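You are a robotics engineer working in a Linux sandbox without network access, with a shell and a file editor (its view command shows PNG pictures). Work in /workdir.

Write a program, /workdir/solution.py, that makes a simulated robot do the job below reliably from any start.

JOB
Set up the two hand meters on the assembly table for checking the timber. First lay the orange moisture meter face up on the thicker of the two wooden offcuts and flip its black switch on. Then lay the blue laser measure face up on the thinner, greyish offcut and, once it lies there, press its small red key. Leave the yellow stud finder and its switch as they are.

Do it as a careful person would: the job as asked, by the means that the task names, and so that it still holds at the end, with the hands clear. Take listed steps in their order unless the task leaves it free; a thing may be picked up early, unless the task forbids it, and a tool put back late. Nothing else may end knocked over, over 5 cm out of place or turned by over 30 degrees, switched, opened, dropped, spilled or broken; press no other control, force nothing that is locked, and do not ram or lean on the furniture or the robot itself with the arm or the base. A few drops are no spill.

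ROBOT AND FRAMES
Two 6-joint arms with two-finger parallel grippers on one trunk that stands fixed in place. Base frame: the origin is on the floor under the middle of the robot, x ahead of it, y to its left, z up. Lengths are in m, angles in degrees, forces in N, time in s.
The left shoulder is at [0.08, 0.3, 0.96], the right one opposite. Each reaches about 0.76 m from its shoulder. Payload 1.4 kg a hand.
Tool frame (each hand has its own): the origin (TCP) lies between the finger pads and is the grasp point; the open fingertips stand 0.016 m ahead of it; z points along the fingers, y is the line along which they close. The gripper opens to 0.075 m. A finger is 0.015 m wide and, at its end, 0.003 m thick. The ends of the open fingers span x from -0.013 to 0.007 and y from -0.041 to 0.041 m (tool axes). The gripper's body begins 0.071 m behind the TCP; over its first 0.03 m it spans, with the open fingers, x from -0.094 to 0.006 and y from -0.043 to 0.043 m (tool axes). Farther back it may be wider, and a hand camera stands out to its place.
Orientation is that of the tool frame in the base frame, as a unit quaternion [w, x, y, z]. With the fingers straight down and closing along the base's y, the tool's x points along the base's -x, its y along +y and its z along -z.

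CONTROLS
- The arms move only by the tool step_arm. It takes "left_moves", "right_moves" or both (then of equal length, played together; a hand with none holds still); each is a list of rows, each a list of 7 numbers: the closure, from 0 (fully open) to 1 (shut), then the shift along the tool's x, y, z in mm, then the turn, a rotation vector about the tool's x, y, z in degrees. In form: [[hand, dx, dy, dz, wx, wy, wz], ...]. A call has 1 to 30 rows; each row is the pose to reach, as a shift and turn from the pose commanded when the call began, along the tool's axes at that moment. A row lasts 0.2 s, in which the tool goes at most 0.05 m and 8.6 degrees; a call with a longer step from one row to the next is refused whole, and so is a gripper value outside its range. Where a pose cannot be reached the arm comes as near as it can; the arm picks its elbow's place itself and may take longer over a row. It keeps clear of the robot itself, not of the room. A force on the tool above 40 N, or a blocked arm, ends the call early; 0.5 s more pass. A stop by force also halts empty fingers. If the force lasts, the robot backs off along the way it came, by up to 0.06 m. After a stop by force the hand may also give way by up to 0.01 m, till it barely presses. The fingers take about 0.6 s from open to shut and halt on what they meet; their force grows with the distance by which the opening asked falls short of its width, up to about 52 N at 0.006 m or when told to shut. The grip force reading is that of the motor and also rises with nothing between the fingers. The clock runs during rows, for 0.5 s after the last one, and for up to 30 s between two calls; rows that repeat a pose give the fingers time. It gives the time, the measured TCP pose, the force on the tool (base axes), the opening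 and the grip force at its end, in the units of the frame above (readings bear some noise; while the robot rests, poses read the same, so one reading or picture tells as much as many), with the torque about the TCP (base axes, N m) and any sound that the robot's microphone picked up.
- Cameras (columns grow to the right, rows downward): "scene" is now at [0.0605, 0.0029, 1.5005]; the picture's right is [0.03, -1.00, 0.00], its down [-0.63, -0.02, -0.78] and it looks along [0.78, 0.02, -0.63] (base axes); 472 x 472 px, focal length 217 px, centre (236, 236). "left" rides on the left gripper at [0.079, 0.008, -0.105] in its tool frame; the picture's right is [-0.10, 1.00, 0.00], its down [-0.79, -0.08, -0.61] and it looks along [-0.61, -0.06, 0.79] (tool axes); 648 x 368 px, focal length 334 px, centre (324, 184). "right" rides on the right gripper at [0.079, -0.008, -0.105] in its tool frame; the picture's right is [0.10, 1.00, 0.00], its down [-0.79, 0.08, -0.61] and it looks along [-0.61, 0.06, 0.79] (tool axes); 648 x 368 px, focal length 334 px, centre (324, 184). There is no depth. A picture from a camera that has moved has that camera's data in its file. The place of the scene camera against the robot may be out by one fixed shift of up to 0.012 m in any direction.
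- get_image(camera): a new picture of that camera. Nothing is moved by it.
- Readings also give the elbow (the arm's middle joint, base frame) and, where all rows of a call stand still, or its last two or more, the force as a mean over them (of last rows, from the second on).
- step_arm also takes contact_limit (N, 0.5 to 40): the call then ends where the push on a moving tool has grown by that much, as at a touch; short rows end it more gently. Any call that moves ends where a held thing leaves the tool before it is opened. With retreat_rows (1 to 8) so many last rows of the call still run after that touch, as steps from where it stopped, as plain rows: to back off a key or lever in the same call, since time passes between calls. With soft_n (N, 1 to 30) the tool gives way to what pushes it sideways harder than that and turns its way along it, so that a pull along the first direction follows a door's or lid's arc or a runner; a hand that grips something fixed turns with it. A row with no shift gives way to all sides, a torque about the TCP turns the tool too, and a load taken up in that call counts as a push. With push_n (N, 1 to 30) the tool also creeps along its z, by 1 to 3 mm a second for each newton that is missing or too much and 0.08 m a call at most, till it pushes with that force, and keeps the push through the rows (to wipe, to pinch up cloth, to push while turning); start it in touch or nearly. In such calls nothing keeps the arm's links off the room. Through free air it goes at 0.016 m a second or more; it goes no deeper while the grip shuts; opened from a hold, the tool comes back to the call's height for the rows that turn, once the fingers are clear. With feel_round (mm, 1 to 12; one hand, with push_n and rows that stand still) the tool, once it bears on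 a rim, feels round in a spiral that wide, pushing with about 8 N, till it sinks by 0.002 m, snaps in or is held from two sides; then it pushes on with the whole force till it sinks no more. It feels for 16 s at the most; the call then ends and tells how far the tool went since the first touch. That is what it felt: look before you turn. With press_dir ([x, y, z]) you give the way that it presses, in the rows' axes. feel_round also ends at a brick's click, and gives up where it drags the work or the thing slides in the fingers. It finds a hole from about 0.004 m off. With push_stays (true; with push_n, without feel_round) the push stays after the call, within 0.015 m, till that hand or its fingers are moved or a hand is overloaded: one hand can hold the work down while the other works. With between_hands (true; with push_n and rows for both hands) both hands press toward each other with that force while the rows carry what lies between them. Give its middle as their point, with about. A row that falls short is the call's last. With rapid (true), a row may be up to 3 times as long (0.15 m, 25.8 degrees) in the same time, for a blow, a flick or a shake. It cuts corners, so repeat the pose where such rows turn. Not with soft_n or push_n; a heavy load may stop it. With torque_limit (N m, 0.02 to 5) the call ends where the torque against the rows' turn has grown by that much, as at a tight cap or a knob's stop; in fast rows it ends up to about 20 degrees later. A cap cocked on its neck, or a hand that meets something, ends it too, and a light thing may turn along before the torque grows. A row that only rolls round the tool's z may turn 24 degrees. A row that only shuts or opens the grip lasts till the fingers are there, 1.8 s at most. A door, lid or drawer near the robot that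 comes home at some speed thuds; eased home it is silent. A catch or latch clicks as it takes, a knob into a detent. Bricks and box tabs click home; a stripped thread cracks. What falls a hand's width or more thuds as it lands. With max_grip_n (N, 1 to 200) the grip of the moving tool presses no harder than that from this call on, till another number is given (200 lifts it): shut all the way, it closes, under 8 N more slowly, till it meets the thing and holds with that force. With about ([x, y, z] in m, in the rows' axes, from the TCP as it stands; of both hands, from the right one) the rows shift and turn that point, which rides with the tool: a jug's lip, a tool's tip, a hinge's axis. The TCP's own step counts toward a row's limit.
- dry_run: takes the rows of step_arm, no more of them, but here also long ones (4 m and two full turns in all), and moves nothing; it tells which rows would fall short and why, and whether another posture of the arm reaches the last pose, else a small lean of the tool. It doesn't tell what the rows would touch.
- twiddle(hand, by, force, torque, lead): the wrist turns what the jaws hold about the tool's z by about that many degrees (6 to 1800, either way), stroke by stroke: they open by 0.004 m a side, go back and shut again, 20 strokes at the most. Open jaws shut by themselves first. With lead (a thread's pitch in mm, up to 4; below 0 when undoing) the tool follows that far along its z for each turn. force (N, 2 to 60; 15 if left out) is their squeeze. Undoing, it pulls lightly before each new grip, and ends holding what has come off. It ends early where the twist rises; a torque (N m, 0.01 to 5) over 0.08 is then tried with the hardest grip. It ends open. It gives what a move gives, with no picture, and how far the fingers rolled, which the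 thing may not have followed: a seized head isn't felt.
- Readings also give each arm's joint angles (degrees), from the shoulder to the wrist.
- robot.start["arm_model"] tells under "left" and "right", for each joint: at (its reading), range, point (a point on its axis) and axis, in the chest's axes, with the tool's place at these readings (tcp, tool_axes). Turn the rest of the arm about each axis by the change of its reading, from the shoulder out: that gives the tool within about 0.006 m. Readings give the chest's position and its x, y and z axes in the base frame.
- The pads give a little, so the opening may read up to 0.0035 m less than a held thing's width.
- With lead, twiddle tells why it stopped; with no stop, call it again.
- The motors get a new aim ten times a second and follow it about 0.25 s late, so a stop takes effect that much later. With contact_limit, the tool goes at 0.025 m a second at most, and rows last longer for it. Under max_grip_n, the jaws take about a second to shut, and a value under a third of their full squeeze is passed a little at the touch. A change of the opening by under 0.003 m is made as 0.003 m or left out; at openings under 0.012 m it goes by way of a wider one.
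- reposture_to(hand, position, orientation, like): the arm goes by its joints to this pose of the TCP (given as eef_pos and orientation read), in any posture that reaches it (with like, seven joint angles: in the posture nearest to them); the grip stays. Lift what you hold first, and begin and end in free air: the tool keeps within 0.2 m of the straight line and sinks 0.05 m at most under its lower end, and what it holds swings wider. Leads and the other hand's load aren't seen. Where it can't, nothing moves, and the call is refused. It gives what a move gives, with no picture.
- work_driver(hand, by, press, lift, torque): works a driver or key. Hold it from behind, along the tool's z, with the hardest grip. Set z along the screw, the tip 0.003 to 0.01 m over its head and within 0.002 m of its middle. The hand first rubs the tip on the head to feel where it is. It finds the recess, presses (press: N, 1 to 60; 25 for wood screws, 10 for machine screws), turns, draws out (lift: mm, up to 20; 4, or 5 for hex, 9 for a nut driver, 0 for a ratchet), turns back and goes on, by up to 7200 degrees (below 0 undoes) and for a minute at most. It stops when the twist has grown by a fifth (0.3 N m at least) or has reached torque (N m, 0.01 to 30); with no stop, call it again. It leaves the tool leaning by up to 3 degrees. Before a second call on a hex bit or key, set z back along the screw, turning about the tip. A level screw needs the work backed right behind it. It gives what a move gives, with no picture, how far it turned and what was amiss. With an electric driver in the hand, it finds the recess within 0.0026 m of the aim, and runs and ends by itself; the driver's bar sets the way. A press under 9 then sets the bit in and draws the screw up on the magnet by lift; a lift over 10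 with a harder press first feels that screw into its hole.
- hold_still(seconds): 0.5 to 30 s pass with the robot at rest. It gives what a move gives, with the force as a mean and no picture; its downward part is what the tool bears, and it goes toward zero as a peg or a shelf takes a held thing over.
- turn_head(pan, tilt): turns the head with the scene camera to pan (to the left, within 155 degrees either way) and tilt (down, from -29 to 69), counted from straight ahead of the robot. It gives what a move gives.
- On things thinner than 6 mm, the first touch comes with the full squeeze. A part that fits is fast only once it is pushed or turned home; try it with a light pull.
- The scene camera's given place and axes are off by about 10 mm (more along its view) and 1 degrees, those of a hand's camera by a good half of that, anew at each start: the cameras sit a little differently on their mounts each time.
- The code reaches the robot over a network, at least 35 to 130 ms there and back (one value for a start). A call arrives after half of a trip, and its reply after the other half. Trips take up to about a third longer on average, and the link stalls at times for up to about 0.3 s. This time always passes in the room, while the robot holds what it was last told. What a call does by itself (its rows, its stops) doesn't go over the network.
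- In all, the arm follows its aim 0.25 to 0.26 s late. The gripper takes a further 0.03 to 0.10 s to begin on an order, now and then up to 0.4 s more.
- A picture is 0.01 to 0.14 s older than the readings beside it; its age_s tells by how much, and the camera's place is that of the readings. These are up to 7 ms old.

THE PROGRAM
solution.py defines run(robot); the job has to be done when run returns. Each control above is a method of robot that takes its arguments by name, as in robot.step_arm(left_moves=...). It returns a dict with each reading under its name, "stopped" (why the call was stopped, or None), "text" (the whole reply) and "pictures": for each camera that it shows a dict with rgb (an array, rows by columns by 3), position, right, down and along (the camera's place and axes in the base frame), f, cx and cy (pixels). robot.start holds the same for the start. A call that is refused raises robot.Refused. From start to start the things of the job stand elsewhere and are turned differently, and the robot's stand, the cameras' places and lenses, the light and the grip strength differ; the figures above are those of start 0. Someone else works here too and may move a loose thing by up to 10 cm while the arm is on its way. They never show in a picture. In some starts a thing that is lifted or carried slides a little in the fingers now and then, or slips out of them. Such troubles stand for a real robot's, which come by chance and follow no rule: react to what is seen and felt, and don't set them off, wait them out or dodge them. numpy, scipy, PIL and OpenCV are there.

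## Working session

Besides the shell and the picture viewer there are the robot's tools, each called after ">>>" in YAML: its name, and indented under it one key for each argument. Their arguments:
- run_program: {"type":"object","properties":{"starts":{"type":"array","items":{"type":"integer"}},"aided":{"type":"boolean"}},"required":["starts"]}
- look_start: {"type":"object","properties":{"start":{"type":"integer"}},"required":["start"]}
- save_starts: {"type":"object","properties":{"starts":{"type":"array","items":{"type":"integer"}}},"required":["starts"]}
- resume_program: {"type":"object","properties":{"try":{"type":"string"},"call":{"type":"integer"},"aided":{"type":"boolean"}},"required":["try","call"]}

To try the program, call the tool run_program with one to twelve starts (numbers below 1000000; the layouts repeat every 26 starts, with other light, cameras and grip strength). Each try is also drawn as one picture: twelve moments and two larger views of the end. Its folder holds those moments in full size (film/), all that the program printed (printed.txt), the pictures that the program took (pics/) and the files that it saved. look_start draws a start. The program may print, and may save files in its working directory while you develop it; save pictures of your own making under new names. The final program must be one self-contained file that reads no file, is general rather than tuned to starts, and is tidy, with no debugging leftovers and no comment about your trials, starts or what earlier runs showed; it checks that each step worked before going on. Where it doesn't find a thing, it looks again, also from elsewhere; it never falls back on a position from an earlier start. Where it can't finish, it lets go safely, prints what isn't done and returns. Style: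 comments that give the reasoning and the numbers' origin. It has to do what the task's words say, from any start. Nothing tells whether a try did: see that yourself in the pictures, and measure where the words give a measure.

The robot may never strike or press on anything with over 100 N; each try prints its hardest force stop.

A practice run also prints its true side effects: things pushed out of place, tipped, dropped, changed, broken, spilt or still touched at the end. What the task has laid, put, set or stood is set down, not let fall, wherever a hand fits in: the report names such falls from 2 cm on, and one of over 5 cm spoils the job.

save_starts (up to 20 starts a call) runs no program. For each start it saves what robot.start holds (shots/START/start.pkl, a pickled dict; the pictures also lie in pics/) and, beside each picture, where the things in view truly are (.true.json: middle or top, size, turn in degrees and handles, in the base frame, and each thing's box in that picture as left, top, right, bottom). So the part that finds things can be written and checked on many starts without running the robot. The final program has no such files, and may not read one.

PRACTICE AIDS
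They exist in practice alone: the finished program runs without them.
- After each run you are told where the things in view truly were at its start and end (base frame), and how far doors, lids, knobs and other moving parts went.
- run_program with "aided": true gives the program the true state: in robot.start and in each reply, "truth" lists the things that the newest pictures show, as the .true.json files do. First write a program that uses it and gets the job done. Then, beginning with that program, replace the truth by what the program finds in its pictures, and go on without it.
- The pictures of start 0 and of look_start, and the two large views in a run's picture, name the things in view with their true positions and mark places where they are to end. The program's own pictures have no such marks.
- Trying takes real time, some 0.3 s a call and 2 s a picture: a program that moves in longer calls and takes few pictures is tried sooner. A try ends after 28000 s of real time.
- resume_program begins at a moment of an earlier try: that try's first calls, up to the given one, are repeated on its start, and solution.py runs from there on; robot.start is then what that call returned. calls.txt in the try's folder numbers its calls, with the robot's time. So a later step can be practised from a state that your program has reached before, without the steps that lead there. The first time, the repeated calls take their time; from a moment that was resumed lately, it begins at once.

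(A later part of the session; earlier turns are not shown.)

>>> run_program:
  starts: [9]
  aided: true

```text
start 9: the program ran to its end; ended at 87 s after 72 calls; force stops 0; side effects: none; picture: runs/006_start9/film.png
truly, at the start (base frame, m): moisture meter middle [0.578, -0.063, 0.914], turned -81.0 degrees; stud offcut middle [0.639, -0.192, 0.919], turned -3.0 degrees; laser measure middle [0.594, 0.036, 0.914], turned 90.0 degrees; floor plank offcut middle [0.687, 0.179, 0.91], turned 155.0 degrees; stud finder middle [0.763, -0.049, 0.915], turned -14.0 degrees; smoke detector middle [0.66, -0.357, 0.918], turned -90.0 degrees; dust cloth middle [0.674, 0.399, 0.902], its own corners [[0.544, 0.516, 0.901], [0.555, 0.277, 0.902], [0.797, 0.287, 0.901], [0.785, 0.522, 0.901]], 100% lying open; smoke detector battery cover middle [0.684, -0.357, 0.939], turned to -0.0 degrees (shut 0.0, open 110.0); dry cell middle [0.639, -0.172, 0.681], turned -90.0 degrees; batteries drawer middle [0.704, -0.35, 0.7], slid to 0.0 (shut 0.0, open 0.34); magnetic catch middle [0.622, 0.544, 0.68], turned -96.0 degrees; wood dowel middle [0.63, 0.616, 0.68], turned -92.0 degrees
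truly, at the end (base frame, m): moisture meter middle [0.636, -0.093, 0.914], turned -82.0 degrees; stud offcut middle [0.639, -0.192, 0.919], turned -3.0 degrees; moisture meter switch middle [0.604, -0.098, 0.939], turned to -0.0 degrees (shut 0.0, open 50.0); laser measure middle [0.594, 0.036, 0.914], turned 90.0 degrees; floor plank offcut middle [0.687, 0.179, 0.91], turned 155.0 degrees; laser measure m button middle [0.606, 0.036, 0.932], slid to -0.0 (shut 0.0, open 0.004); stud finder middle [0.763, -0.049, 0.915], turned -14.0 degrees; stud finder switch middle [0.762, -0.054, 0.941], turned to -0.0 degrees (shut 0.0, open 50.0); bulb test board switch middle [0.835, -0.09, 0.941], turned to -0.0 degrees (shut 0.0, open 50.0); smoke detector middle [0.66, -0.357, 0.918], turned -90.0 degrees; blackened bulb middle [0.9, -0.05, 1.013], turned -90.0 degrees; smoke detector battery cover middle [0.684, -0.357, 0.939], turned to -0.0 degrees (shut 0.0, open 110.0); new bulb middle [0.9, -0.23, 0.983], turned -90.0 degrees; spare lamp holder middle [0.9, -0.23, 0.925], turned -90.0 degrees
truly, parts that move: smoke detector battery cover turns from 0 (shut) to 110 (open) degrees: -0 at the start, -0 to -0 on the way, -0 at the end; batteries drawer slides from 0 (shut) to 340 (open) mm: 0 at the start, 0 to 0 on the way, 0 at the end; smoke detector test button slides from 0 (shut) to 4 (open) mm: -0 at the start, -0 to -0 on the way, -0 at the end; laser measure m button slides from 0 (shut) to 4 (open) mm: -0 at the start, -0 to -0 on the way, -0 at the end; stud finder switch turns from 0 (shut) to 50 (open) degrees: -0 at the start, -0 to -0 on the way, -0 at the end; bulb test board switch turns from 0 (shut) to 50 (open) degrees: -0 at the start, -0 to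 -0 on the way, -0 at the end; moisture meter switch turns from 0 (shut) to 50 (open) degrees: -0 at the start, -0 to -0 on the way, -0 at the end
.134, 0.028], 'yaw': -82.0, 'tilt': 0, 'foot_top_z': [0.9, 0.928]}, {'name': 'stud offcut', 'centre': [0.639, -0.192, 0.919], 'size': [0.22, 0.089, 0.038], 'yaw': -3.0, 'tilt': 0, 'foot_top_z': [0.9, 0.938]}, {'name': 'moisture meter switch', 'centre': [0.604, -0.098, 0.939], 'handles': [[0.601, -0.098, 0.946]], 'moves': 'turns', 'axis': [-0.14, 0.99, 0.0], 'pivot': [0.609, -0.097, 0.928], 'now': -0.0, 'shut_open': [0.0, 50.0]}, {'name': 'laser measure', 'centre': [0.594, 0.036, 0.914], 'size': [0.05, 0.115, 0.028], 'yaw': 90.0, 'tilt': 0, 'foot_top_z': [0.9, 0.928]}, {'name': 'floor plank offcut', 'centre': [0.687, 0.179, 0.91], 'size': [0.22, 0.089, 0.02], 'yaw': 155.0, 'tilt': 0, 'foot_top_z': [0.9, 0.92]}, {'name': 'laser measure m button', 'centre': [0.606, 0.036, 0.932], 'handles': [[0.606, 0.036, 0.936]], 'moves': 'slides', 'axis': [0.0, 0.0, -1.0], 'now': -0.0, 'shut_open': [0.0, 0.004]}, {'name': 'stud finder', 'centre': [0.763, -0.049, 0.915], 'size': [0.06, 0.14, 0.03], 'yaw': -14.0, 'tilt': 0, 'foot_top_z': [0.9, 0.93]}, {'name': 'stud finder switch', 'centre': [0.762, -0.054, 0.941], 'handles': [[0.761, -0.057, 0.948]], 'moves': 'turns', 'axis': [-0.97, 0.25, 0.0], 'pivot': [0.763, -0.049, 0.93], 'now': -0.0, 'shut_open': [0.0, 50.0]}, {'name': 'bulb test board switch', 'centre': [0.835, -0.09, 0.941], 'handles': [[0.832, -0.09, 0.948]], 'moves': 'turns', 'axis': [0.0, 1.0, 0.0], 'pivot': [0.84, -0.09, 0.93], 'now': -0.0, 'shut_open': [0.0, 50.0]}, {'name': 'smoke detector test button', 'centre': [0.628, -0.357, 0.94], 'handles': [[0.628, -0.357, 0.944]], 'moves': 'slides', 'axis': [0.0, 0.0, -1.0], 'now': -0.0, 'shut_open':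 [0.0, 0.004]}, {'name': 'smoke detector', 'centre': [0.66, -0.357, 0.918], 'size': [0.136, 0.135, 0.036], 'yaw': -90.0, 'tilt': 0, 'foot_top_z': [0.9, 0.936]}, {'name': 'blackened bulb', 'centre': [0.9, -0.05, 1.013], 'size': [0.058, 0.058, 0.105], 'yaw': -90.0, 'tilt': 0, 'foot_top_z': [0.961, 1.066]}, {'name': 'smoke detector battery cover', 'centre': [0.684, -0.357, 0.939], 'handles': [[0.662, -0.357, 0.947]], 'moves': 'turns', 'axis': [0.0, 1.0, 0.0], 'pivot': [0.717, -0.357, 0.938], 'now': -0.0, 'shut_open': [0.0, 110.0]}, {'name': 'new bulb', 'centre': [0.9, -0.23, 0.983], 'size': [0.058, 0.058, 0.105], 'yaw': -90.0, 'tilt': 0, 'foot_top_z': [0.931, 1.036]}, {'name': 'spare lamp holder', 'centre': [0.9, -0.23, 0.925], 'size': [0.077, 0.077, 0.05], 'yaw': -90.0, 'tilt': 0, 'foot_top_z': [0.9, 0.95]}], 'pictures': {}}
```

```bash
cd /workdir; D=$(ls -d runs/* | tail -1); echo $D; grep -v "laser measure" $D/printed.txt | cut -c1-900 | head -120
```

```text
runs/006_start9
left cmd [0.33 0.3  1.  ] err mm [-1.1  0.7 -6.3] deg [-0.34  0.69 -0.11] F [0.3, 0.7, -2.9] gap 0.075 None []
left cmd [0.24 0.47 1.  ] err mm [-0.7 -2.4  0.3] deg [ 0.41 -0.08 -0.08] F [-0.6, -0.9, -1.2] gap 0.075 None []
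right cmd [ 0.33 -0.3   1.  ] err mm [-2.5 -2.1 -2.7] deg [-0.11  0.69 -0.11] F [3.1, -1.3, -1.1] gap 0.075 None []
right cmd [ 0.24 -0.47  1.  ] err mm [-2.3 -0.2  0. ] deg [-0.53  0.22  0.33] F [-4.2, 5.1, -4.1] gap 0.075 None []
    clear moisture meter {'centre': [0.578, -0.063, 0.914], 'yaw': -81.0, 'tilt': 0}
right cmd [ 0.38 -0.25  1.05] err mm [-4.5  0.5 -1.5] deg [ 0.57  0.3  -0.6 ] F [-5.8, -1.9, -4.9] gap 0.075 None []
right cmd [ 0.58 -0.06  1.04] err mm [ 1.1 -0.5  7.7] deg [ 1.41 -1.19 -0.27] F [-4.0, -0.6, -0.2] gap 0.075 None []
     hold a [-0.5 -0.9  3.7] [27.0, 54.0, 0.0, 17.1, 67.6, 101.6, 14.2] [-2.96, -1.99, -0.39]
right cmd [ 0.58 -0.06  1.03] err mm [  0.8  -0.6 -13.2] deg [-0.16  1.74 -0.28] F [8.0, 3.6, 0.9] gap 0.075 None []
      [27.0, 51.9, 0.0, 26.9, 62.4, 101.6, 14.2]
     hold -0.01 [  0.4  -0.6 -13.6] [27.0, 52.0, 0.0, 26.7, 62.6, 101.6, 14.2] [9.91, 4.8, 3.09]
right cmd [ 0.58 -0.06  1.02] err mm [-0.5 -0.5 -3.1] deg [ 0.26  0.94 -0.27] F [11.3, 5.5, 4.9] gap 0.075 None []
      [27.0, 48.1, 0.0, 34.3, 57.8, 101.6, 14.2]
     hold -0.02 [-0.4 -0.6 -3.3] [27.0, 48.0, 0.0, 34.6, 57.6, 101.6, 14.2] [7.21, 3.51, 3.65]
right cmd [ 0.58 -0.06  1.  ] err mm [ 0.6 -0.7 -7.9] deg [ 0.01  1.39 -0.35] F [12.7, 6.7, 4.9] gap 0.075 None []
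      [27.0, 45.8, 0.0, 44.2, 50.8, 101.6, 14.2]
     hold -0.04 [-0.1 -0.2 -7.9] [27.1, 45.6, 0.0, 44.4, 50.7, 101.7, 14.2] [7.2, 3.67, 2.22]
right cmd [ 0.58 -0.06  0.98] err mm [ 0.2 -0.1 -9.1] deg [-0.03  1.38 -0.24] F [8.8, 4.2, 2.3] gap 0.075 None []
      [27.1, 44.4, 0.0, 51.5, 44.9, 101.7, 14.2]
     hold -0.06 [ 0.   0.  -9.1] [27.1, 44.4, 0.0, 51.5, 44.9, 101.7, 14.2] [7.09, 3.48, 1.77]
right cmd [ 0.58  -0.06   0.985] err mm [ -0.5  -0.2 -11.5] deg [-0.03  1.38 -0.24] F [-1.4, -1.1, -3.8] gap 0.075 None []
      [27.1, 44.2, 0.0, 51.3, 45.3, 101.7, 14.2]
     hold -0.055 [ -0.4  -0.1 -11. ] [27.1, 44.1, 0.0, 51.3, 45.3, 101.7, 14.2] [-0.73, -0.47, -2.32]
right cmd [ 0.58 -0.06  0.99] err mm [ 0.3  0.6 -5.6] deg [ 0.39  0.69 -0.23] F [-7.1, -4.5, -4.3] gap 0.075 None []
      [27.1, 44.1, 0.0, 49.4, 46.5, 101.7, 14.2]
     hold -0.05 [ 0.5  0.3 -4.5] [27.1, 44.0, 0.0, 49.3, 46.6, 101.7, 14.2] [-2.68, -1.75, -2.38]
right cmd [ 0.58 -0.06  1.  ] err mm [ 0.  -0.4  3.3] deg [ 0.83 -0.26 -0.22] F [-1.2, -0.2, -0.7] gap 0.075 None []
      [27.1, 43.8, 0.0, 45.9, 49.3, 101.7, 14.2]
     hold -0.04 [-0.2  0.1  3.2] [27.1, 43.8, 0.0, 45.9, 49.3, 101.7, 14.2] [-4.79, -2.83, -2.05]
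right cmd [ 0.58 -0.06  1.02] err mm [-0.1  0.7  3.6] deg [ 0.83 -0.26 -0.22] F [-11.9, -7.7, -5.5] gap 0.075 None []
      [27.1, 46.7, 0.0, 36.0, 56.2, 101.7, 14.2]
     hold -0.02 [0.  0.4 4.2] [27.1, 46.8, 0.0, 35.6, 56.5, 101.7, 14.2] [-6.84, -3.95, -3.52]
right cmd [ 0.58 -0.06  1.04] err mm [-1.7 -0.5 -5.6] deg [ 0.23  0.79 -0.16] F [-3.3, -2.8, -1.6] gap 0.075 None []
      [27.1, 54.9, 0.0, 17.0, 68.3, 101.7, 14.2]
     hold 0 [-2.7 -0.8 -8.3] [27.1, 56.1, 0.0, 15.0, 69.7, 101.7, 14.2] [1.34, 0.48, -0.87]
right cmd [ 0.58 -0.06  1.06] err mm [ -2.7  -0.8 -28.3] deg [-0.06  1.27 -0.14] F [1.8, 0.6, 0.1] gap 0.075 None []
      [27.1, 56.1, 0.0, 15.0, 69.7, 101.7, 14.2]
     hold 0.02 [ -2.8  -0.7 -28.3] [27.1, 56.0, 0.0, 15.0, 69.7, 101.7, 14.2] [1.74, 0.61, -0.79]
right cmd [ 0.58 -0.06  1.04] err mm [ -2.9  -1.2 -33.2] deg [-0.38  2.08 -0.11] F [11.6, 6.8, 4.7] gap 0.075 None []
      [27.1, 47.9, 0.0, 36.5, 57.1, 101.7, 14.2]
     hold 0.0 [ -2.2  -0.8 -32.5] [27.1, 47.7, 0.0, 36.8, 56.7, 101.7, 14.2] [10.32, 5.48, 4.02]
right cmd [ 0.58 -0.06  0.98] err mm [  1.5   0.  -12.1] deg [ 0.65 -0.78 -0.29] F [7.2, 3.8, 4.4] gap 0.075 None []
      [27.2, 41.7, 0.0, 57.9, 38.9, 102.1, 14.1]
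     hold -0.06 [  1.4  -0.1 -12.5] [27.2, 41.7, 0.0, 57.9, 39.0, 102.1, 14.1] [5.34, 2.7, 3.96]
right cmd [ 0.58 -0.06  1.04] err mm [ -2.5  -1.6 -16.1] deg [ 0.37 -0.44 -0.27] F [-8.6, -4.7, -4.2] gap 0.075 None []
      [27.2, 45.2, 0.0, 38.7, 55.0, 102.1, 14.1]
     hold 0.0 [ -2.   -1.5 -16. ] [27.2, 45.4, 0.0, 38.3, 55.2, 102.1, 14.1] [-7.15, -4.08, -3.63]
right cmd [ 0.58  -0.055  1.04 ] err mm [ -1.2  -2.8 -16.2] deg [ 0.53 -0.28 -0.08] F [-12.1, -6.9, -6.4] gap 0.075 None []
right cmd [ 0.58 -0.05  1.04] err mm [ -0.6  -1.7 -16.8] deg [ 0.46 -0.43  0.13] F [-4.6, -3.0, -2.7] gap 0.075 None []
right cmd [ 0.58 -0.04  1.04] err mm [ 2.2 -0.3 -5.5] deg [ 1.37 -1.96  0.31] F [-1.4, -0.8, 0.7] gap 0.075 None []
right cmd [ 0.58  -0.045  1.04 ] err mm [ -1.4   0.7 -31.9] deg [-0.63  1.44  0.02] F [8.9, 4.4, 3.3] gap 0.075 None []
right cmd [ 0.58 -0.05  1.04] err mm [ -2.5   1.8 -27. ] deg [-0.33  0.85 -0.  ] F [8.9, 6.1, 3.5] gap 0.075 None []
right cmd [ 0.58 -0.06  1.04] err mm [ -1.2   0.8 -28. ] deg [-0.47  0.99 -0.3 ] F [9.1, 5.6, 4.0] gap 0.075 None []
right cmd [ 0.58 -0.08  1.04] err mm [ -1.6   1.2 -28.1] deg [-0.47  0.99 -0.3 ] F [7.2, 3.7, 3.7] gap 0.075 None []
right cmd [ 0.58 -0.06  1.04] err mm [  0.5  -1.8 -14.9] deg [ 0.49 -0.8   0.13] F [-8.7, -4.3, -4.7] gap 0.075 None []
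right cmd [ 0.585 -0.06   1.04 ] err mm [ -0.4  -0.1 -17.2] deg [ 0.36 -0.55  0.09] F [-8.9, -4.5, -5.0] gap 0.075 None []
right cmd [ 0.59 -0.06  1.04] err mm [ -1.3   0.2 -18.3] deg [ 0.29 -0.45 -0.05] F [-10.0, -4.9, -4.5] gap 0.075 None []
right cmd [ 0.6  -0.06  1.04] err mm [ -7.3   0.8 -23.8] deg [-0.09  0.29 -0.18] F [-4.7, -1.6, -0.6] gap 0.075 None []
right cmd [ 0.595 -0.06   1.04 ] err mm [ -7.   -0.4 -37.2] deg [-0.89  2.04 -0.06] F [10.3, 5.8, 3.0] gap 0.075 None []
right cmd [ 0.59 -0.06  1.04] err mm [ -5.7  -1.5 -25. ] deg [-0.19  0.5   0.04] F [11.0, 5.6, 5.7] gap 0.075 None []
right cmd [ 0.58 -0.06  1.04] err mm [ -4.2  -2.7 -27.1] deg [-0.37  0.85  0.1 ] F [11.0, 5.9, 5.0] gap 0.075 None []
right cmd [ 0.56 -0.06  1.04] err mm [ -4.9  -2.4 -27.6] deg [-0.31  1.    0.25] F [10.0, 4.3, 4.2] gap 0.075 None []
right cmd [ 0.58 -0.06  1.04] err mm [ -6.7   2.4 -16.4] deg [ 0.41 -0.65 -0.02] F [-12.1, -5.5, -5.0] gap 0.075 None []
right cmd [ 0.58 -0.06  1.04] err mm [ -6.6   1.6 -21.1] deg [ 0.23 -0.2   0.05] F [-1.7, -0.8, -1.7] gap 0.0 None []
right cmd [ 0.58 -0.06  1.01] err mm [ -5.9   1.5 -31.7] deg [-0.46  1.24 -0.05] F [7.1, 4.7, 2.4] gap 0.0 None []
right cmd [ 0.58 -0.06  1.04] err mm [ -5.5   0.5 -11.2] deg [ 0.88 -1.49 -0.11] F [-8.5, -4.4, -3.2] gap 0.0 None []
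right cmd [ 0.58 -0.06  1.04] err mm [ -6.    0.7 -19.9] deg [ 0.26 -0.09 -0.05] F [2.4, 1.5, 1.7] gap 0.075 None []
right cmd [ 0.58 -0.06  1.01] err mm [ -7.1   1.2 -30.6] deg [-0.23  1.    0.03] F [10.0, 5.7, 3.5] gap 0.075 None []
right cmd [ 0.58 -0.06  1.04] err mm [ -6.1   1.3 -14.5] deg [ 0.7  -1.04 -0.04] F [-10.2, -5.4, -5.9] gap 0.075 None []
```

```bash
cd /workdir; python3 - <<'E'
from PIL import Image
def c(f,box,s): 
    im=Image.open(f).rotate(180).crop(box);return im.resize((int(im.size[0]*s),int(im.size[1]*s)),Image.BICUBIC)
M=Image.new('RGB',(1800,1300))
M.paste(c('runs/004_start0/pics/024_right.png',(0,210,420,368),4.2),(0,0))
M.paste(c('runs/004_start0/pics/022_left.png',(270,150,490,345),3.3),(0,660))
M.paste(c('runs/004_start0/pics/010_right.png',(120,150,400,300),3.7),(750,680))
M.save('z.png')
E
python3 - <<'E'
import pickle
L=pickle.load(open('/workdir/runs/004_start0/log.pkl','rb'))
for n,c,r,l in L[1:2]:
    print(r['text'],r['pictures'][c].keys())
    for t in r['truth']: print(t)
E
```

```text
taken dict_keys(['position', 'right', 'down', 'along', 'f', 'cx', 'cy', 'age_s', 'rgb'])
{'name': 'moisture meter', 'centre': [0.597, -0.01, 0.914], 'size': [0.048, 0.134, 0.028], 'yaw': 62.0, 'tilt': 0, 'foot_top_z': [0.9, 0.928]}
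{'name': 'stud offcut', 'centre': [0.58, -0.127, 0.919], 'size': [0.22, 0.089, 0.038], 'yaw': 0.0, 'tilt': 0, 'foot_top_z': [0.9, 0.938]}
{'name': 'moisture meter switch', 'centre': [0.625, -0.025, 0.939], 'handles': [[0.628, -0.026, 0.946]], 'moves': 'turns', 'axis': [-0.47, -0.88, 0.0], 'pivot': [0.621, -0.022, 0.928], 'now': -0.0, 'shut_open': [0.0, 50.0]}
{'name': 'laser measure', 'centre': [0.551, 0.094, 0.914], 'size': [0.05, 0.115, 0.028], 'yaw': 99.0, 'tilt': 0, 'foot_top_z': [0.9, 0.928]}
{'name': 'floor plank offcut', 'centre': [0.538, 0.264, 0.91], 'size': [0.22, 0.089, 0.02], 'yaw': 176.0, 'tilt': 0, 'foot_top_z': [0.9, 0.92]}
{'name': 'laser measure m button', 'centre': [0.563, 0.096, 0.932], 'handles': [[0.563, 0.096, 0.936]], 'moves': 'slides', 'axis': [0.0, 0.0, -1.0], 'now': -0.0, 'shut_open': [0.0, 0.004]}
{'name': 'stud finder', 'centre': [0.71, 0.063, 0.915], 'size': [0.06, 0.14, 0.03], 'yaw': 0.0, 'tilt': 0, 'foot_top_z': [0.9, 0.93]}
{'name': 'smoke detector test button', 'centre': [0.578, -0.277, 0.94], 'handles': [[0.578, -0.277, 0.944]], 'moves': 'slides', 'axis': [0.0, 0.0, -1.0], 'now': -0.0, 'shut_open': [0.0, 0.004]}
{'name': 'smoke detector', 'centre': [0.61, -0.277, 0.918], 'size': [0.136, 0.135, 0.036], 'yaw': -90.0, 'tilt': 0, 'foot_top_z': [0.9, 0.936]}
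{'name': 'smoke detector battery cover', 'centre': [0.634, -0.277, 0.939], 'handles': [[0.612, -0.277, 0.947]], 'moves': 'turns', 'axis': [0.0, 1.0, 0.0], 'pivot': [0.667, -0.277, 0.938], 'now': -0.0, 'shut_open': [0.0, 110.0]}
{'name': 'stud finder switch', 'centre': [0.71, 0.058, 0.941], 'handles': [[0.71, 0.055, 0.948]], 'moves': 'turns', 'axis': [-1.0, 0.0, 0.0], 'pivot': [0.71, 0.063, 0.93], 'now': -0.0, 'shut_open': [0.0, 50.0]}
{'name': 'bulb test board switch', 'centre': [0.785, 0.06, 0.941], 'handles': [[0.782, 0.06, 0.948]], 'moves': 'turns', 'axis': [0.0, 1.0, 0.0], 'pivot': [0.79, 0.06, 0.93], 'now': -0.0, 'shut_open': [0.0, 50.0]}
{'name': 'new bulb', 'centre': [0.85, -0.08, 0.983], 'size': [0.058, 0.058, 0.105], 'yaw': -90.0, 'tilt': 0, 'foot_top_z': [0.931, 1.036]}
{'name': 'spare lamp holder', 'centre': [0.85, -0.08, 0.925], 'size': [0.077, 0.077, 0.05], 'yaw': -90.0, 'tilt': 0, 'foot_top_z': [0.9, 0.95]}
{'name': 'dust cloth', 'centre': [0.624, 0.549, 0.902], 'corners': [[0.747, 0.437, 0.901], [0.735, 0.672, 0.901], [0.494, 0.666, 0.901], [0.505, 0.427, 0.902]], 'top_z': 0.914, 'own_corners': [[0.494, 0.666, 0.901], [0.505, 0.427, 0.902], [0.747, 0.437, 0.901], [0.735, 0.672, 0.901]], 'lies_open': 1.0}
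{'name': 'batteries drawer', 'centre': [0.654, -0.2, 0.7], 'handles': [[0.423, -0.2, 0.705]], 'moves': 'slides', 'axis': [-1.0, 0.0, 0.0], 'now': 0.0, 'shut_open': [0.0, 0.34]}
```

View /workdir/z.png

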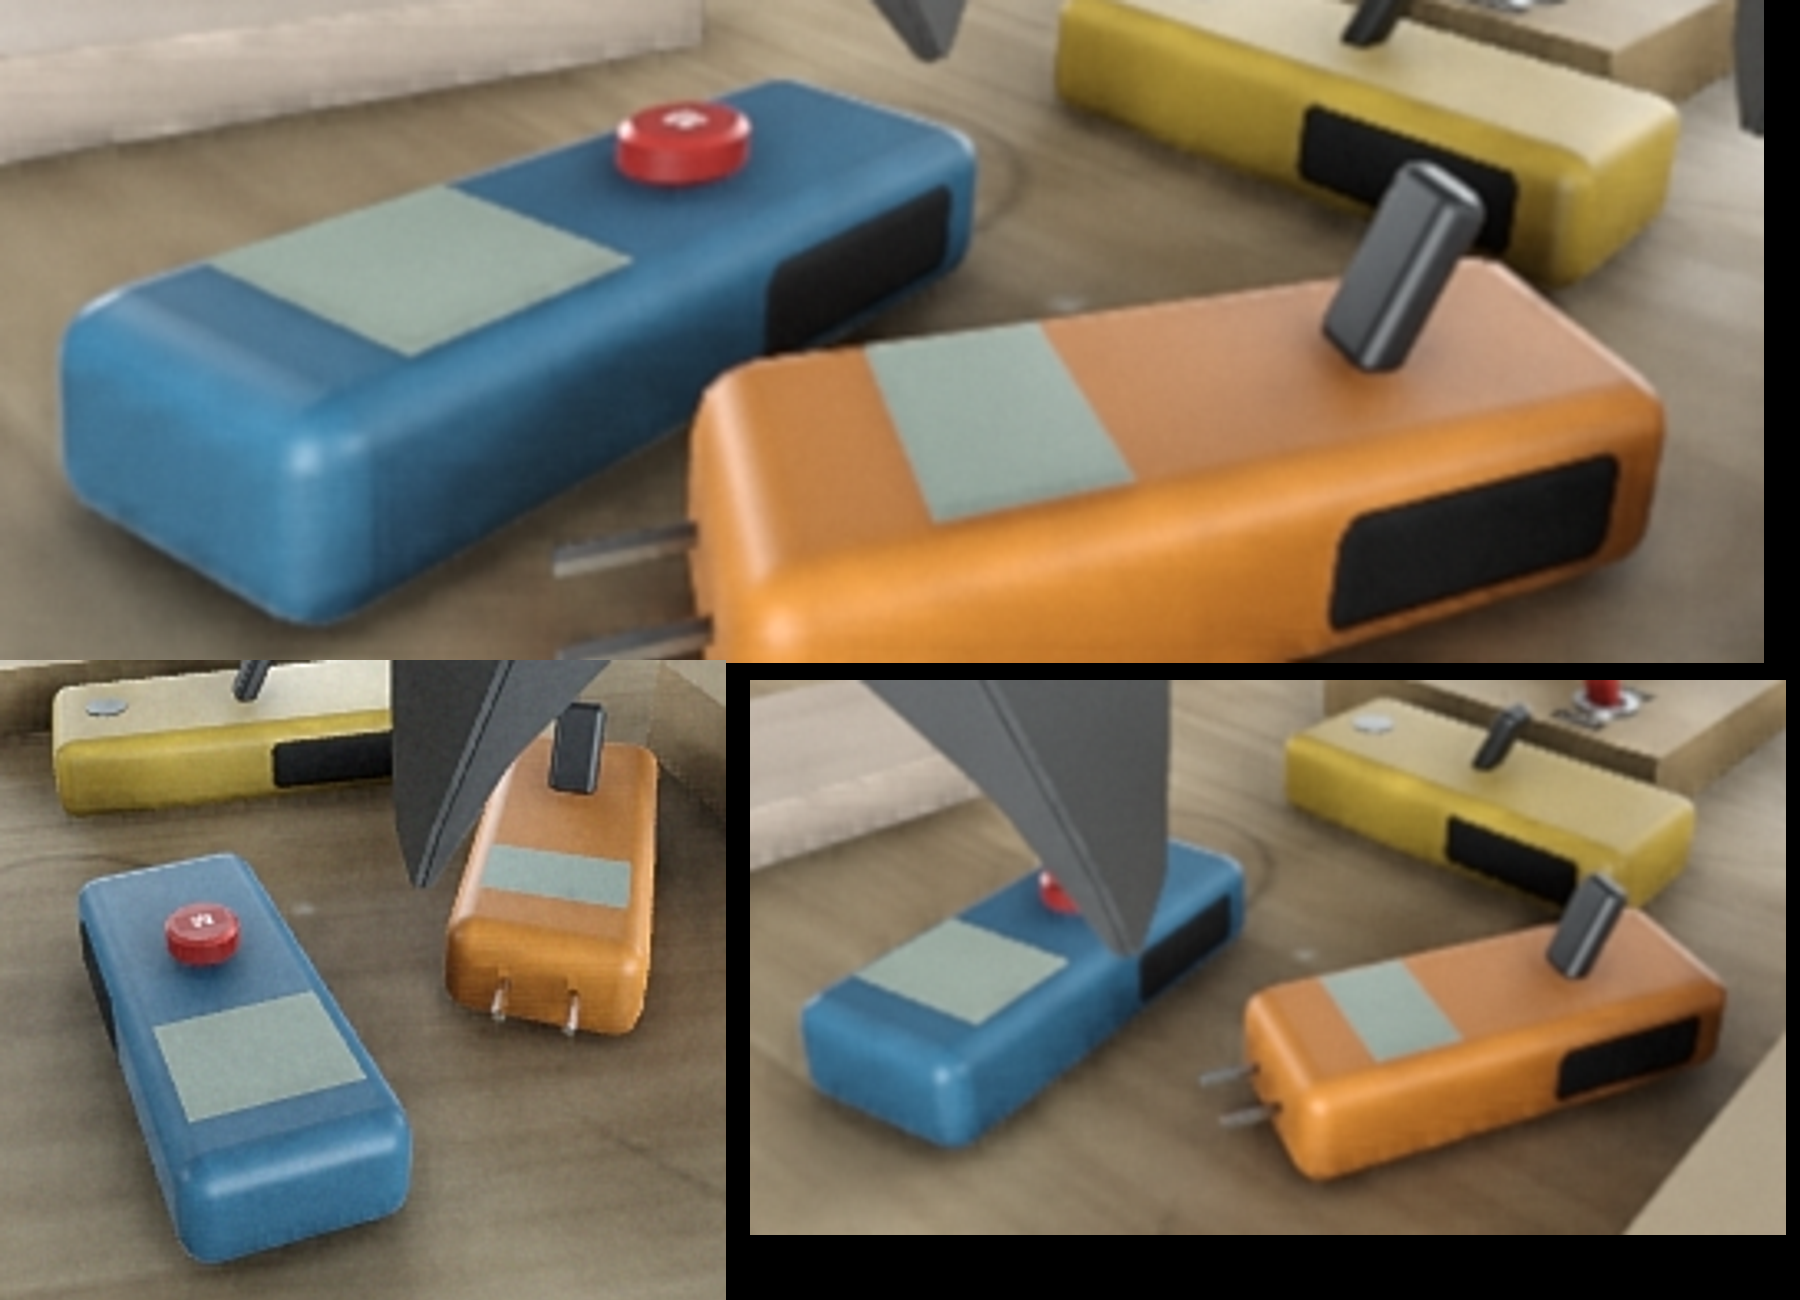

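```bash
cd /workdir/dev; cat > fit0.py <<'E'
import numpy as np, cv2, pickle
from scipy.spatial.transform import Rotation as Rot
from scipy.ndimage import map_coordinates
from scipy.optimize import least_squares
np.set_printoptions(precision=4,suppress=True,linewidth=160)
def rbox(size,r,c=(0,0,0),n=5):
    a=np.linspace(0,np.pi/2,n)
    o=np.unique(np.round([[np.cos(e)*np.cos(z),np.cos(e)*np.sin(z),np.sin(e)] for e in a for z in a],6),axis=0)
    h=np.array(size)/2-r
    return np.vstack([(h+r*o)*s for s in [(i,j,k) for i in(-1,1) for j in(-1,1) for k in(-1,1)]])+c
def T(R,p):
    M=np.eye(4);M[:3,:3]=R;M[:3,3]=p;return M
def Rz(a): return Rot.from_euler('z',a,degrees=True).as_matrix()
def camT(p): 
    R=np.c_[p['right'],p['down'],p['along']];return T(Rot.from_matrix(R).as_matrix(),p['position'])
def proj(p,M,P):
    Q=P@M[:3,:3].T+M[:3,3];return Q[:,:2]/Q[:,2:]*p['f']+[p['cx']-.5,p['cy']-.5]
def objT(t):
    n=t['name'];c=np.array(t['centre']);yaw=t['yaw']+(0 if 'offcut' in n else 90)
    R=Rz(yaw)
    if n=='moisture meter': c=c-0.007*R[:,0]
    return T(R,c-[0,0,t['size'][2]/2])
def outline(p,M,pts,step=6):
    uv=proj(p,M,pts);idx=cv2.convexHull(uv.astype(np.float32),returnPoints=False)[:,0]
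    a=uv[idx];b=np.roll(a,-1,0);L=np.linalg.norm(b-a,axis=1)+1e-9;cum=np.r_[0,np.cumsum(L)]
    n=int(np.clip(cum[-1]/step,12,200));s=(np.arange(n)+.5)/n*cum[-1];k=np.searchsorted(cum,s)-1;t=(s-cum[k])/L[k]
    A=pts[idx][k];B=np.roll(pts[idx],-1,0)[k]
    za=A@M[2,:3]+M[2,3];zb=B@M[2,:3]+M[2,3];t=t*za/(t*za+(1-t)*zb)
    P=A+(B-A)*t[:,None];d=(b-a)[k]/L[k,None];N=np.c_[d[:,1],-d[:,0]]
    return P,N
def chroma(rgb):
    f=cv2.GaussianBlur(rgb.astype(np.float32),(0,0),0.8)+12
    return np.log(f[...,0]/f[...,1]),np.log(f[...,1]/f[...,2])
def masks(rgb):
    a,b=chroma(rgb);sg=lambda x:1/(1+np.exp(-x))
    return {'moisture meter':sg((a-.27)/.03)*sg((b-.2)/.05),'laser measure':sg((-a-b-.2)/.05),'stud finder':sg((b-a-.3)/.04)}
def search(img,m,uv,N,rng,sign=1):
    s=np.arange(-rng-4,rng+4.01,.5);X=uv[:,None]+N[:,None]*s[None,:,None]
    Tn=np.c_[-N[:,1],N[:,0]][:,None]
    def samp(im): return sum(cv2.remap(im,*(X+k*Tn).astype(np.float32).transpose(2,0,1).copy(),cv2.INTER_LINEAR,borderMode=cv2.BORDER_REPLICATE) for k in(-1.5,0,1.5))/3
    M=samp(m.astype(np.float32))*sign;I=samp(img)
    st=sum(np.roll(M,k,1)-np.roll(M,-k,1) for k in(3,4,5,6))/4
    g=np.linalg.norm(np.roll(I,1,1)-np.roll(I,-1,1),axis=2)
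    sc=np.clip(st,0,1)*g;sc[:,:8]=0;sc[:,-8:]=0
    j=sc.argmax(1);i=np.arange(len(j));j=np.clip(j,8,len(s)-9)
    w=np.stack([g[i,j+k] for k in range(-2,3)],1);w=np.clip(w-.5*w.max(1,keepdims=True),0,None)+1e-6
    d=s[j]+.5*(w@np.arange(-2,3))/w.sum(1)
    ok=(st[i,j]>.5)&(uv[:,0]>3)&(uv[:,1]>3)&(uv[:,0]<img.shape[1]-4)&(uv[:,1]<img.shape[0]-4)
    return d,ok
def dT(x): return T(Rot.from_rotvec(x[3:6]).as_matrix(),x[:3])
def draw(p,items,s=2):
    im=cv2.resize(p['rgb'],None,fx=s,fy=s,interpolation=cv2.INTER_CUBIC)
    for M,pts in items:
        if (pts@M[2,:3]+M[2,3]).min()<0.01: continue
        uv=(proj(p,M,pts)+.5)*s-.5;h=cv2.convexHull((uv*16).astype(np.int32))
        cv2.polylines(im,[h],True,(0,255,0),1,cv2.LINE_AA,4)
    return im
BODY={'moisture meter':rbox((.12,.048,.028),.0055,(0,0,.014)),'laser measure':rbox((.115,.05,.028),.0055,(0,0,.014)),'stud finder':rbox((.14,.06,.03),.0055,(0,0,.015))}
def fitcam(p,tr,C0=None,names=BODY):
    C=camT(p) if C0 is None else C0;img=p['rgb'].astype(np.float32);mk=masks(p['rgb'])
    O={t['name']:objT(t) for t in tr if t['name'] in names and t['tilt']==0}
    for rng in (50,40,30,20,12,6,3,3):
        D=[]
        for n in O:
            M=np.linalg.inv(C)@O[n]
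            if (BODY[n]@M[2,:3]+M[2,3]).min()<0.01: continue
            P,N=outline(p,M,BODY[n]);uv=proj(p,M,P);d,ok=search(img,mk[n],uv,N,rng)
            D.append(((P@O[n][:3,:3].T+O[n][:3,3])[ok],N[ok],(uv+N*d[:,None])[ok]))
        P,N,U=[np.vstack(x) for x in zip(*D)]
        f=lambda x:((proj(p,np.linalg.inv(C@dT(x)),P)-U)*N).sum(1)
        r=least_squares(lambda x:np.r_[f(x),x[:3]/.05,x[3:]/.1],np.zeros(6),loss='cauchy',f_scale=max(rng/6,.7),x_scale=[.001]*3+[.005]*3);C=C@dT(r.x)
    return C,O,np.median(abs(r.fun)),len(P)
E
cat > t1.py <<'E'
from fit0 import *
import sys
from PIL import Image
L=pickle.load(open(sys.argv[1]+'/log.pkl','rb'));ims=[]
for n,c,r,l in L:
    if c=='scene':continue
    p=r['pictures'][c]
    if sum(t['name'] in BODY for t in r['truth'])<2: continue
    try: C,O,e,k=fitcam(p,r['truth'])
    except Exception as ex: print(n,ex);continue
    C0=camT(p);E=C@np.linalg.inv(C0);q=l[c+'_orientation'];tcp=np.array(l[c+'_eef_pos'])
    print(n.ljust(8),c,tcp,'tcp err',((E@np.r_[tcp,1])[:3]-tcp).round(4)*1000,'cam err',(C-C0)[:3,3].round(4)*1000,'rot',Rot.from_matrix(E[:3,:3]).as_rotvec(degrees=True).round(1),'res %.2f'%e,k)
    ims.append(draw(p,[(np.linalg.inv(C)@O[n],BODY[n]) for n in O],1)[::-1,::-1])
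ims=ims[:12]
while len(ims)%3: ims.append(ims[0]*0)
Image.fromarray(np.vstack([np.hstack(ims[i:i+3]) for i in range(0,len(ims),3)])).save('../z.png')
E
python3 t1.py ../runs/004_start0; python3 t1.py ../runs/005_start9;  python3 t1.py ../runs/006_start9
```

```text
a        right [ 0.4674 -0.0817  1.0525] tcp err [10.6 -6.6 -2.4] cam err [16.6 -9.2  5.9] rot [-3.9  2.4  3.5] res 0.48 92
c not enough values to unpack (expected 3, got 0)
d        left [0.3786 0.1228 1.0998] tcp err [ 119.3 -194.8 -134.2] cam err [  50.5 -249.8 -221.3] rot [-35.  -20.   40.3] res 0.05 8
e        right [ 0.4689 -0.0808  1.0527] tcp err [ 9.3 -7.2 -4.5] cam err [ 14.4 -10.1   2.2] rot [-3.5  1.7  3.4] res 0.41 89
f        left [0.4685 0.1093 1.0225] tcp err [-22.3  -9.7   1.3] cam err [-28.2 -14.1 -10.9] rot [ 4.8 -6.1 -0.1] res 0.68 89
g        right [ 0.5384 -0.0233  1.0067] tcp err [11.7 -6.5 -7.1] cam err [ 15.4 -10.4   1.2] rot [-4.3  1.8  2.7] res 0.60 127
hover    right [ 0.4985 -0.0775  1.0172] tcp err [-15.3  -0.7  -2.7] cam err [-17.2   0.5  -7.2] rot [-8.4 -4.   2.5] res 0.41 111
hover    right [ 0.5465 -0.0638  0.9833] tcp err [-14.5   0.9  -4.9] cam err [-15.2   2.4  -7.2] rot [-7.7 -2.8  0.7] res 0.64 113
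around   right [ 0.6302 -0.0511  0.9212] tcp err [-6.4  0.8  5.3] cam err [-6.5  1.   5.2] rot [-7.  -1.7  0.9] res 0.32 129
gripped  right [ 0.6347 -0.0443  0.9235] tcp err [-9.6 -1.2 -4.8] cam err [-9.  -1.5 -1.4] rot [-7.3 -0.3  1.3] res 0.41 158
lifted   right [ 0.6326 -0.0472  0.9539] tcp err [ 31.8   6.6 -61.9] cam err [ 26.3  30.1 -91.3] rot [ -0.1 -13.1 -10.5] res 0.53 25
over     right [ 0.6361 -0.1911  0.9368] tcp err [-116.    28.2  -46.2] cam err [-108.4   62.3 -117.9] rot [-14.1 -30.6 -16. ] res 0.24 59
down     right [ 0.6556 -0.1891  0.9591] tcp err [-113.5   18.2   24.3] cam err [-110.2   50.    23.5] rot [-11.4   0.9 -13.5] res 0.47 65
open     right [ 0.6518 -0.1918  0.9546] tcp err [-10.4   2.7  -3.8] cam err [-9.9 -0.5  0.2] rot [-6.3  1.6  2. ] res 0.31 124
up       right [ 0.599  -0.1944  0.9838] tcp err [-12.5   0.2  -5.2] cam err [-13.8  -0.8 -13.7] rot [-7.9 -3.9  1.7] res 0.33 63
shut     right [ 0.5988 -0.1933  0.9834] tcp err [-9.9  0.1 -3.6] cam err [-8.6 -2.1  1.9] rot [-5.9  2.3  2.3] res 0.34 75
before   right [ 0.597  -0.1963  0.9828] tcp err [-13.6  -1.6  -2.5] cam err [-13.1  -3.8   1.2] rot [-6.6  1.5  1.8] res 0.40 42
push1    right [ 0.5942 -0.1969  0.9818] tcp err [ -8.4  -8.  -23.6] cam err [ -9.2 -16.6 -39.5] rot [-8.1 -7.3  4.4] res 0.28 41
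push2    right [ 0.5947 -0.1973  0.9815] tcp err [-10.1   0.5  -2.8] cam err [-9.3 -1.9  2.1] rot [-6.1  2.   2.1] res 0.39 76
push3    right [ 0.5979 -0.197   0.9816] tcp err [-11.1   0.   -2.5] cam err [-10.3  -2.5   1.8] rot [-6.3  1.8  2.2] res 0.41 77
push4    right [ 0.6026 -0.1968  0.9817] tcp err [-13.2   2.1  -3.9] cam err [-14.1  -1.1 -11.2] rot [-7.  -3.3  2.3] res 0.46 62
push5    right [ 0.6082 -0.1962  0.9816] tcp err [-13.6   2.8  -4.2] cam err [-14.7   0.5 -13. ] rot [-7.6 -4.   1.9] res 0.34 63
push6    right [ 0.6123 -0.1954  0.9818] tcp err [-13.    3.2  -5.1] cam err [-14.3  -0.8 -17.2] rot [-8.8 -5.5  2.7] res 0.57 63
push7    right [ 0.6183 -0.1936  0.9818] tcp err [-13.3   3.8  -5.3] cam err [-14.6  -0.1 -17.9] rot [-8.8 -5.8  2.7] res 0.59 68
push8    right [ 0.6234 -0.1931  0.9819] tcp err [-14.6   4.   -5.2] cam err [-16.    0.5 -18.4] rot [-8.8 -6.   2.5] res 0.60 67
after    right [ 0.5497 -0.1994  1.0063] tcp err [ 141.1 -297.2  -53.9] cam err [ 178.6 -388.4  -62.5] rot [ 9.  -0.4 43.1] res 0.47 25
z0       right [ 0.5811 -0.0605  1.0477] tcp err [-143.9  -30.6  -18.9] cam err [-140.6  -45.9  -44.7] rot [ -6.7 -13.6   7.2] res 0.93 55
z-0.01   right [ 0.5808 -0.0606  1.0168] tcp err [-7.9 -4.3 -6.1] cam err [-6.  -6.8 -0.8] rot [-6.5  1.   2.8] res 0.32 117
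z-0.02   right [ 0.5795 -0.0605  1.0169] tcp err [-3.8 -2.7 -4.4] cam err [-1.9 -4.7  1.7] rot [-6.7  1.2  2.5] res 0.30 104
z-0.04   right [ 0.5806 -0.0607  0.9921] tcp err [-14.1  -8.9 -17.7] cam err [-14.9  -8.3 -20.8] rot [-0.5 -1.5 -0.2] res 0.88 102
z-0.06   right [ 0.5802 -0.0601  0.9709] tcp err [-6.4 -3.4 -6.3] cam err [-4.8 -6.4 -2.3] rot [-6.6  0.3  3. ] res 0.56 126
z-0.055  right [ 0.5795 -0.0602  0.9735] tcp err [-6.5 -4.5 -7.5] cam err [-5.  -8.2 -4.8] rot [-5.5 -0.   2.9] res 0.63 125
z-0.05   right [ 0.5803 -0.0594  0.9844] tcp err [-11.5  -8.2 -17.1] cam err [-11.9  -8.5 -19.5] rot [-0.5 -1.2  0.3] res 0.77 106
z-0.04   right [ 0.58   -0.0604  1.0033] tcp err [-7.5 -5.2 -8.7] cam err [-6.5 -8.4 -7.6] rot [-4.8 -0.6  2.4] res 0.65 98
z-0.02   right [ 0.5799 -0.0593  1.0236] tcp err [-94.7 -26.  -21.4] cam err [-93.4 -38.5 -44.2] rot [ -2.5 -11.    5.9] res 1.04 56
z0       right [ 0.5783 -0.0605  1.0344] tcp err [-110.5   -9.3  -10.7] cam err [-112.3  -11.2  -28.1] rot [ -9.8 -10.    2.1] res 0.25 56
z0.02    right [ 0.5773 -0.0608  1.0317] tcp err [-10.9  -7.5  -8.3] cam err [ -8.9 -10.9  -3.3] rot [-6.   0.9  3. ] res 0.57 94
z0       right [ 0.5771 -0.0612  1.0068] tcp err [-7.6 -4.  -5.7] cam err [-5.9 -6.8 -1.5] rot [-6.2  0.5  2.9] res 0.75 112
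z-0.06   right [ 0.5815 -0.06    0.9679] tcp err [-6.5 -3.  -5.5] cam err [-5.  -6.2 -1.5] rot [-6.7  0.3  2.7] res 0.56 130
z0       right [ 0.5775 -0.0616  1.0239] tcp err [-23.5   2.8  -7.5] cam err [-24.9   3.1 -16.7] rot [-8.8 -6.1  1.2] res 0.44 82
```

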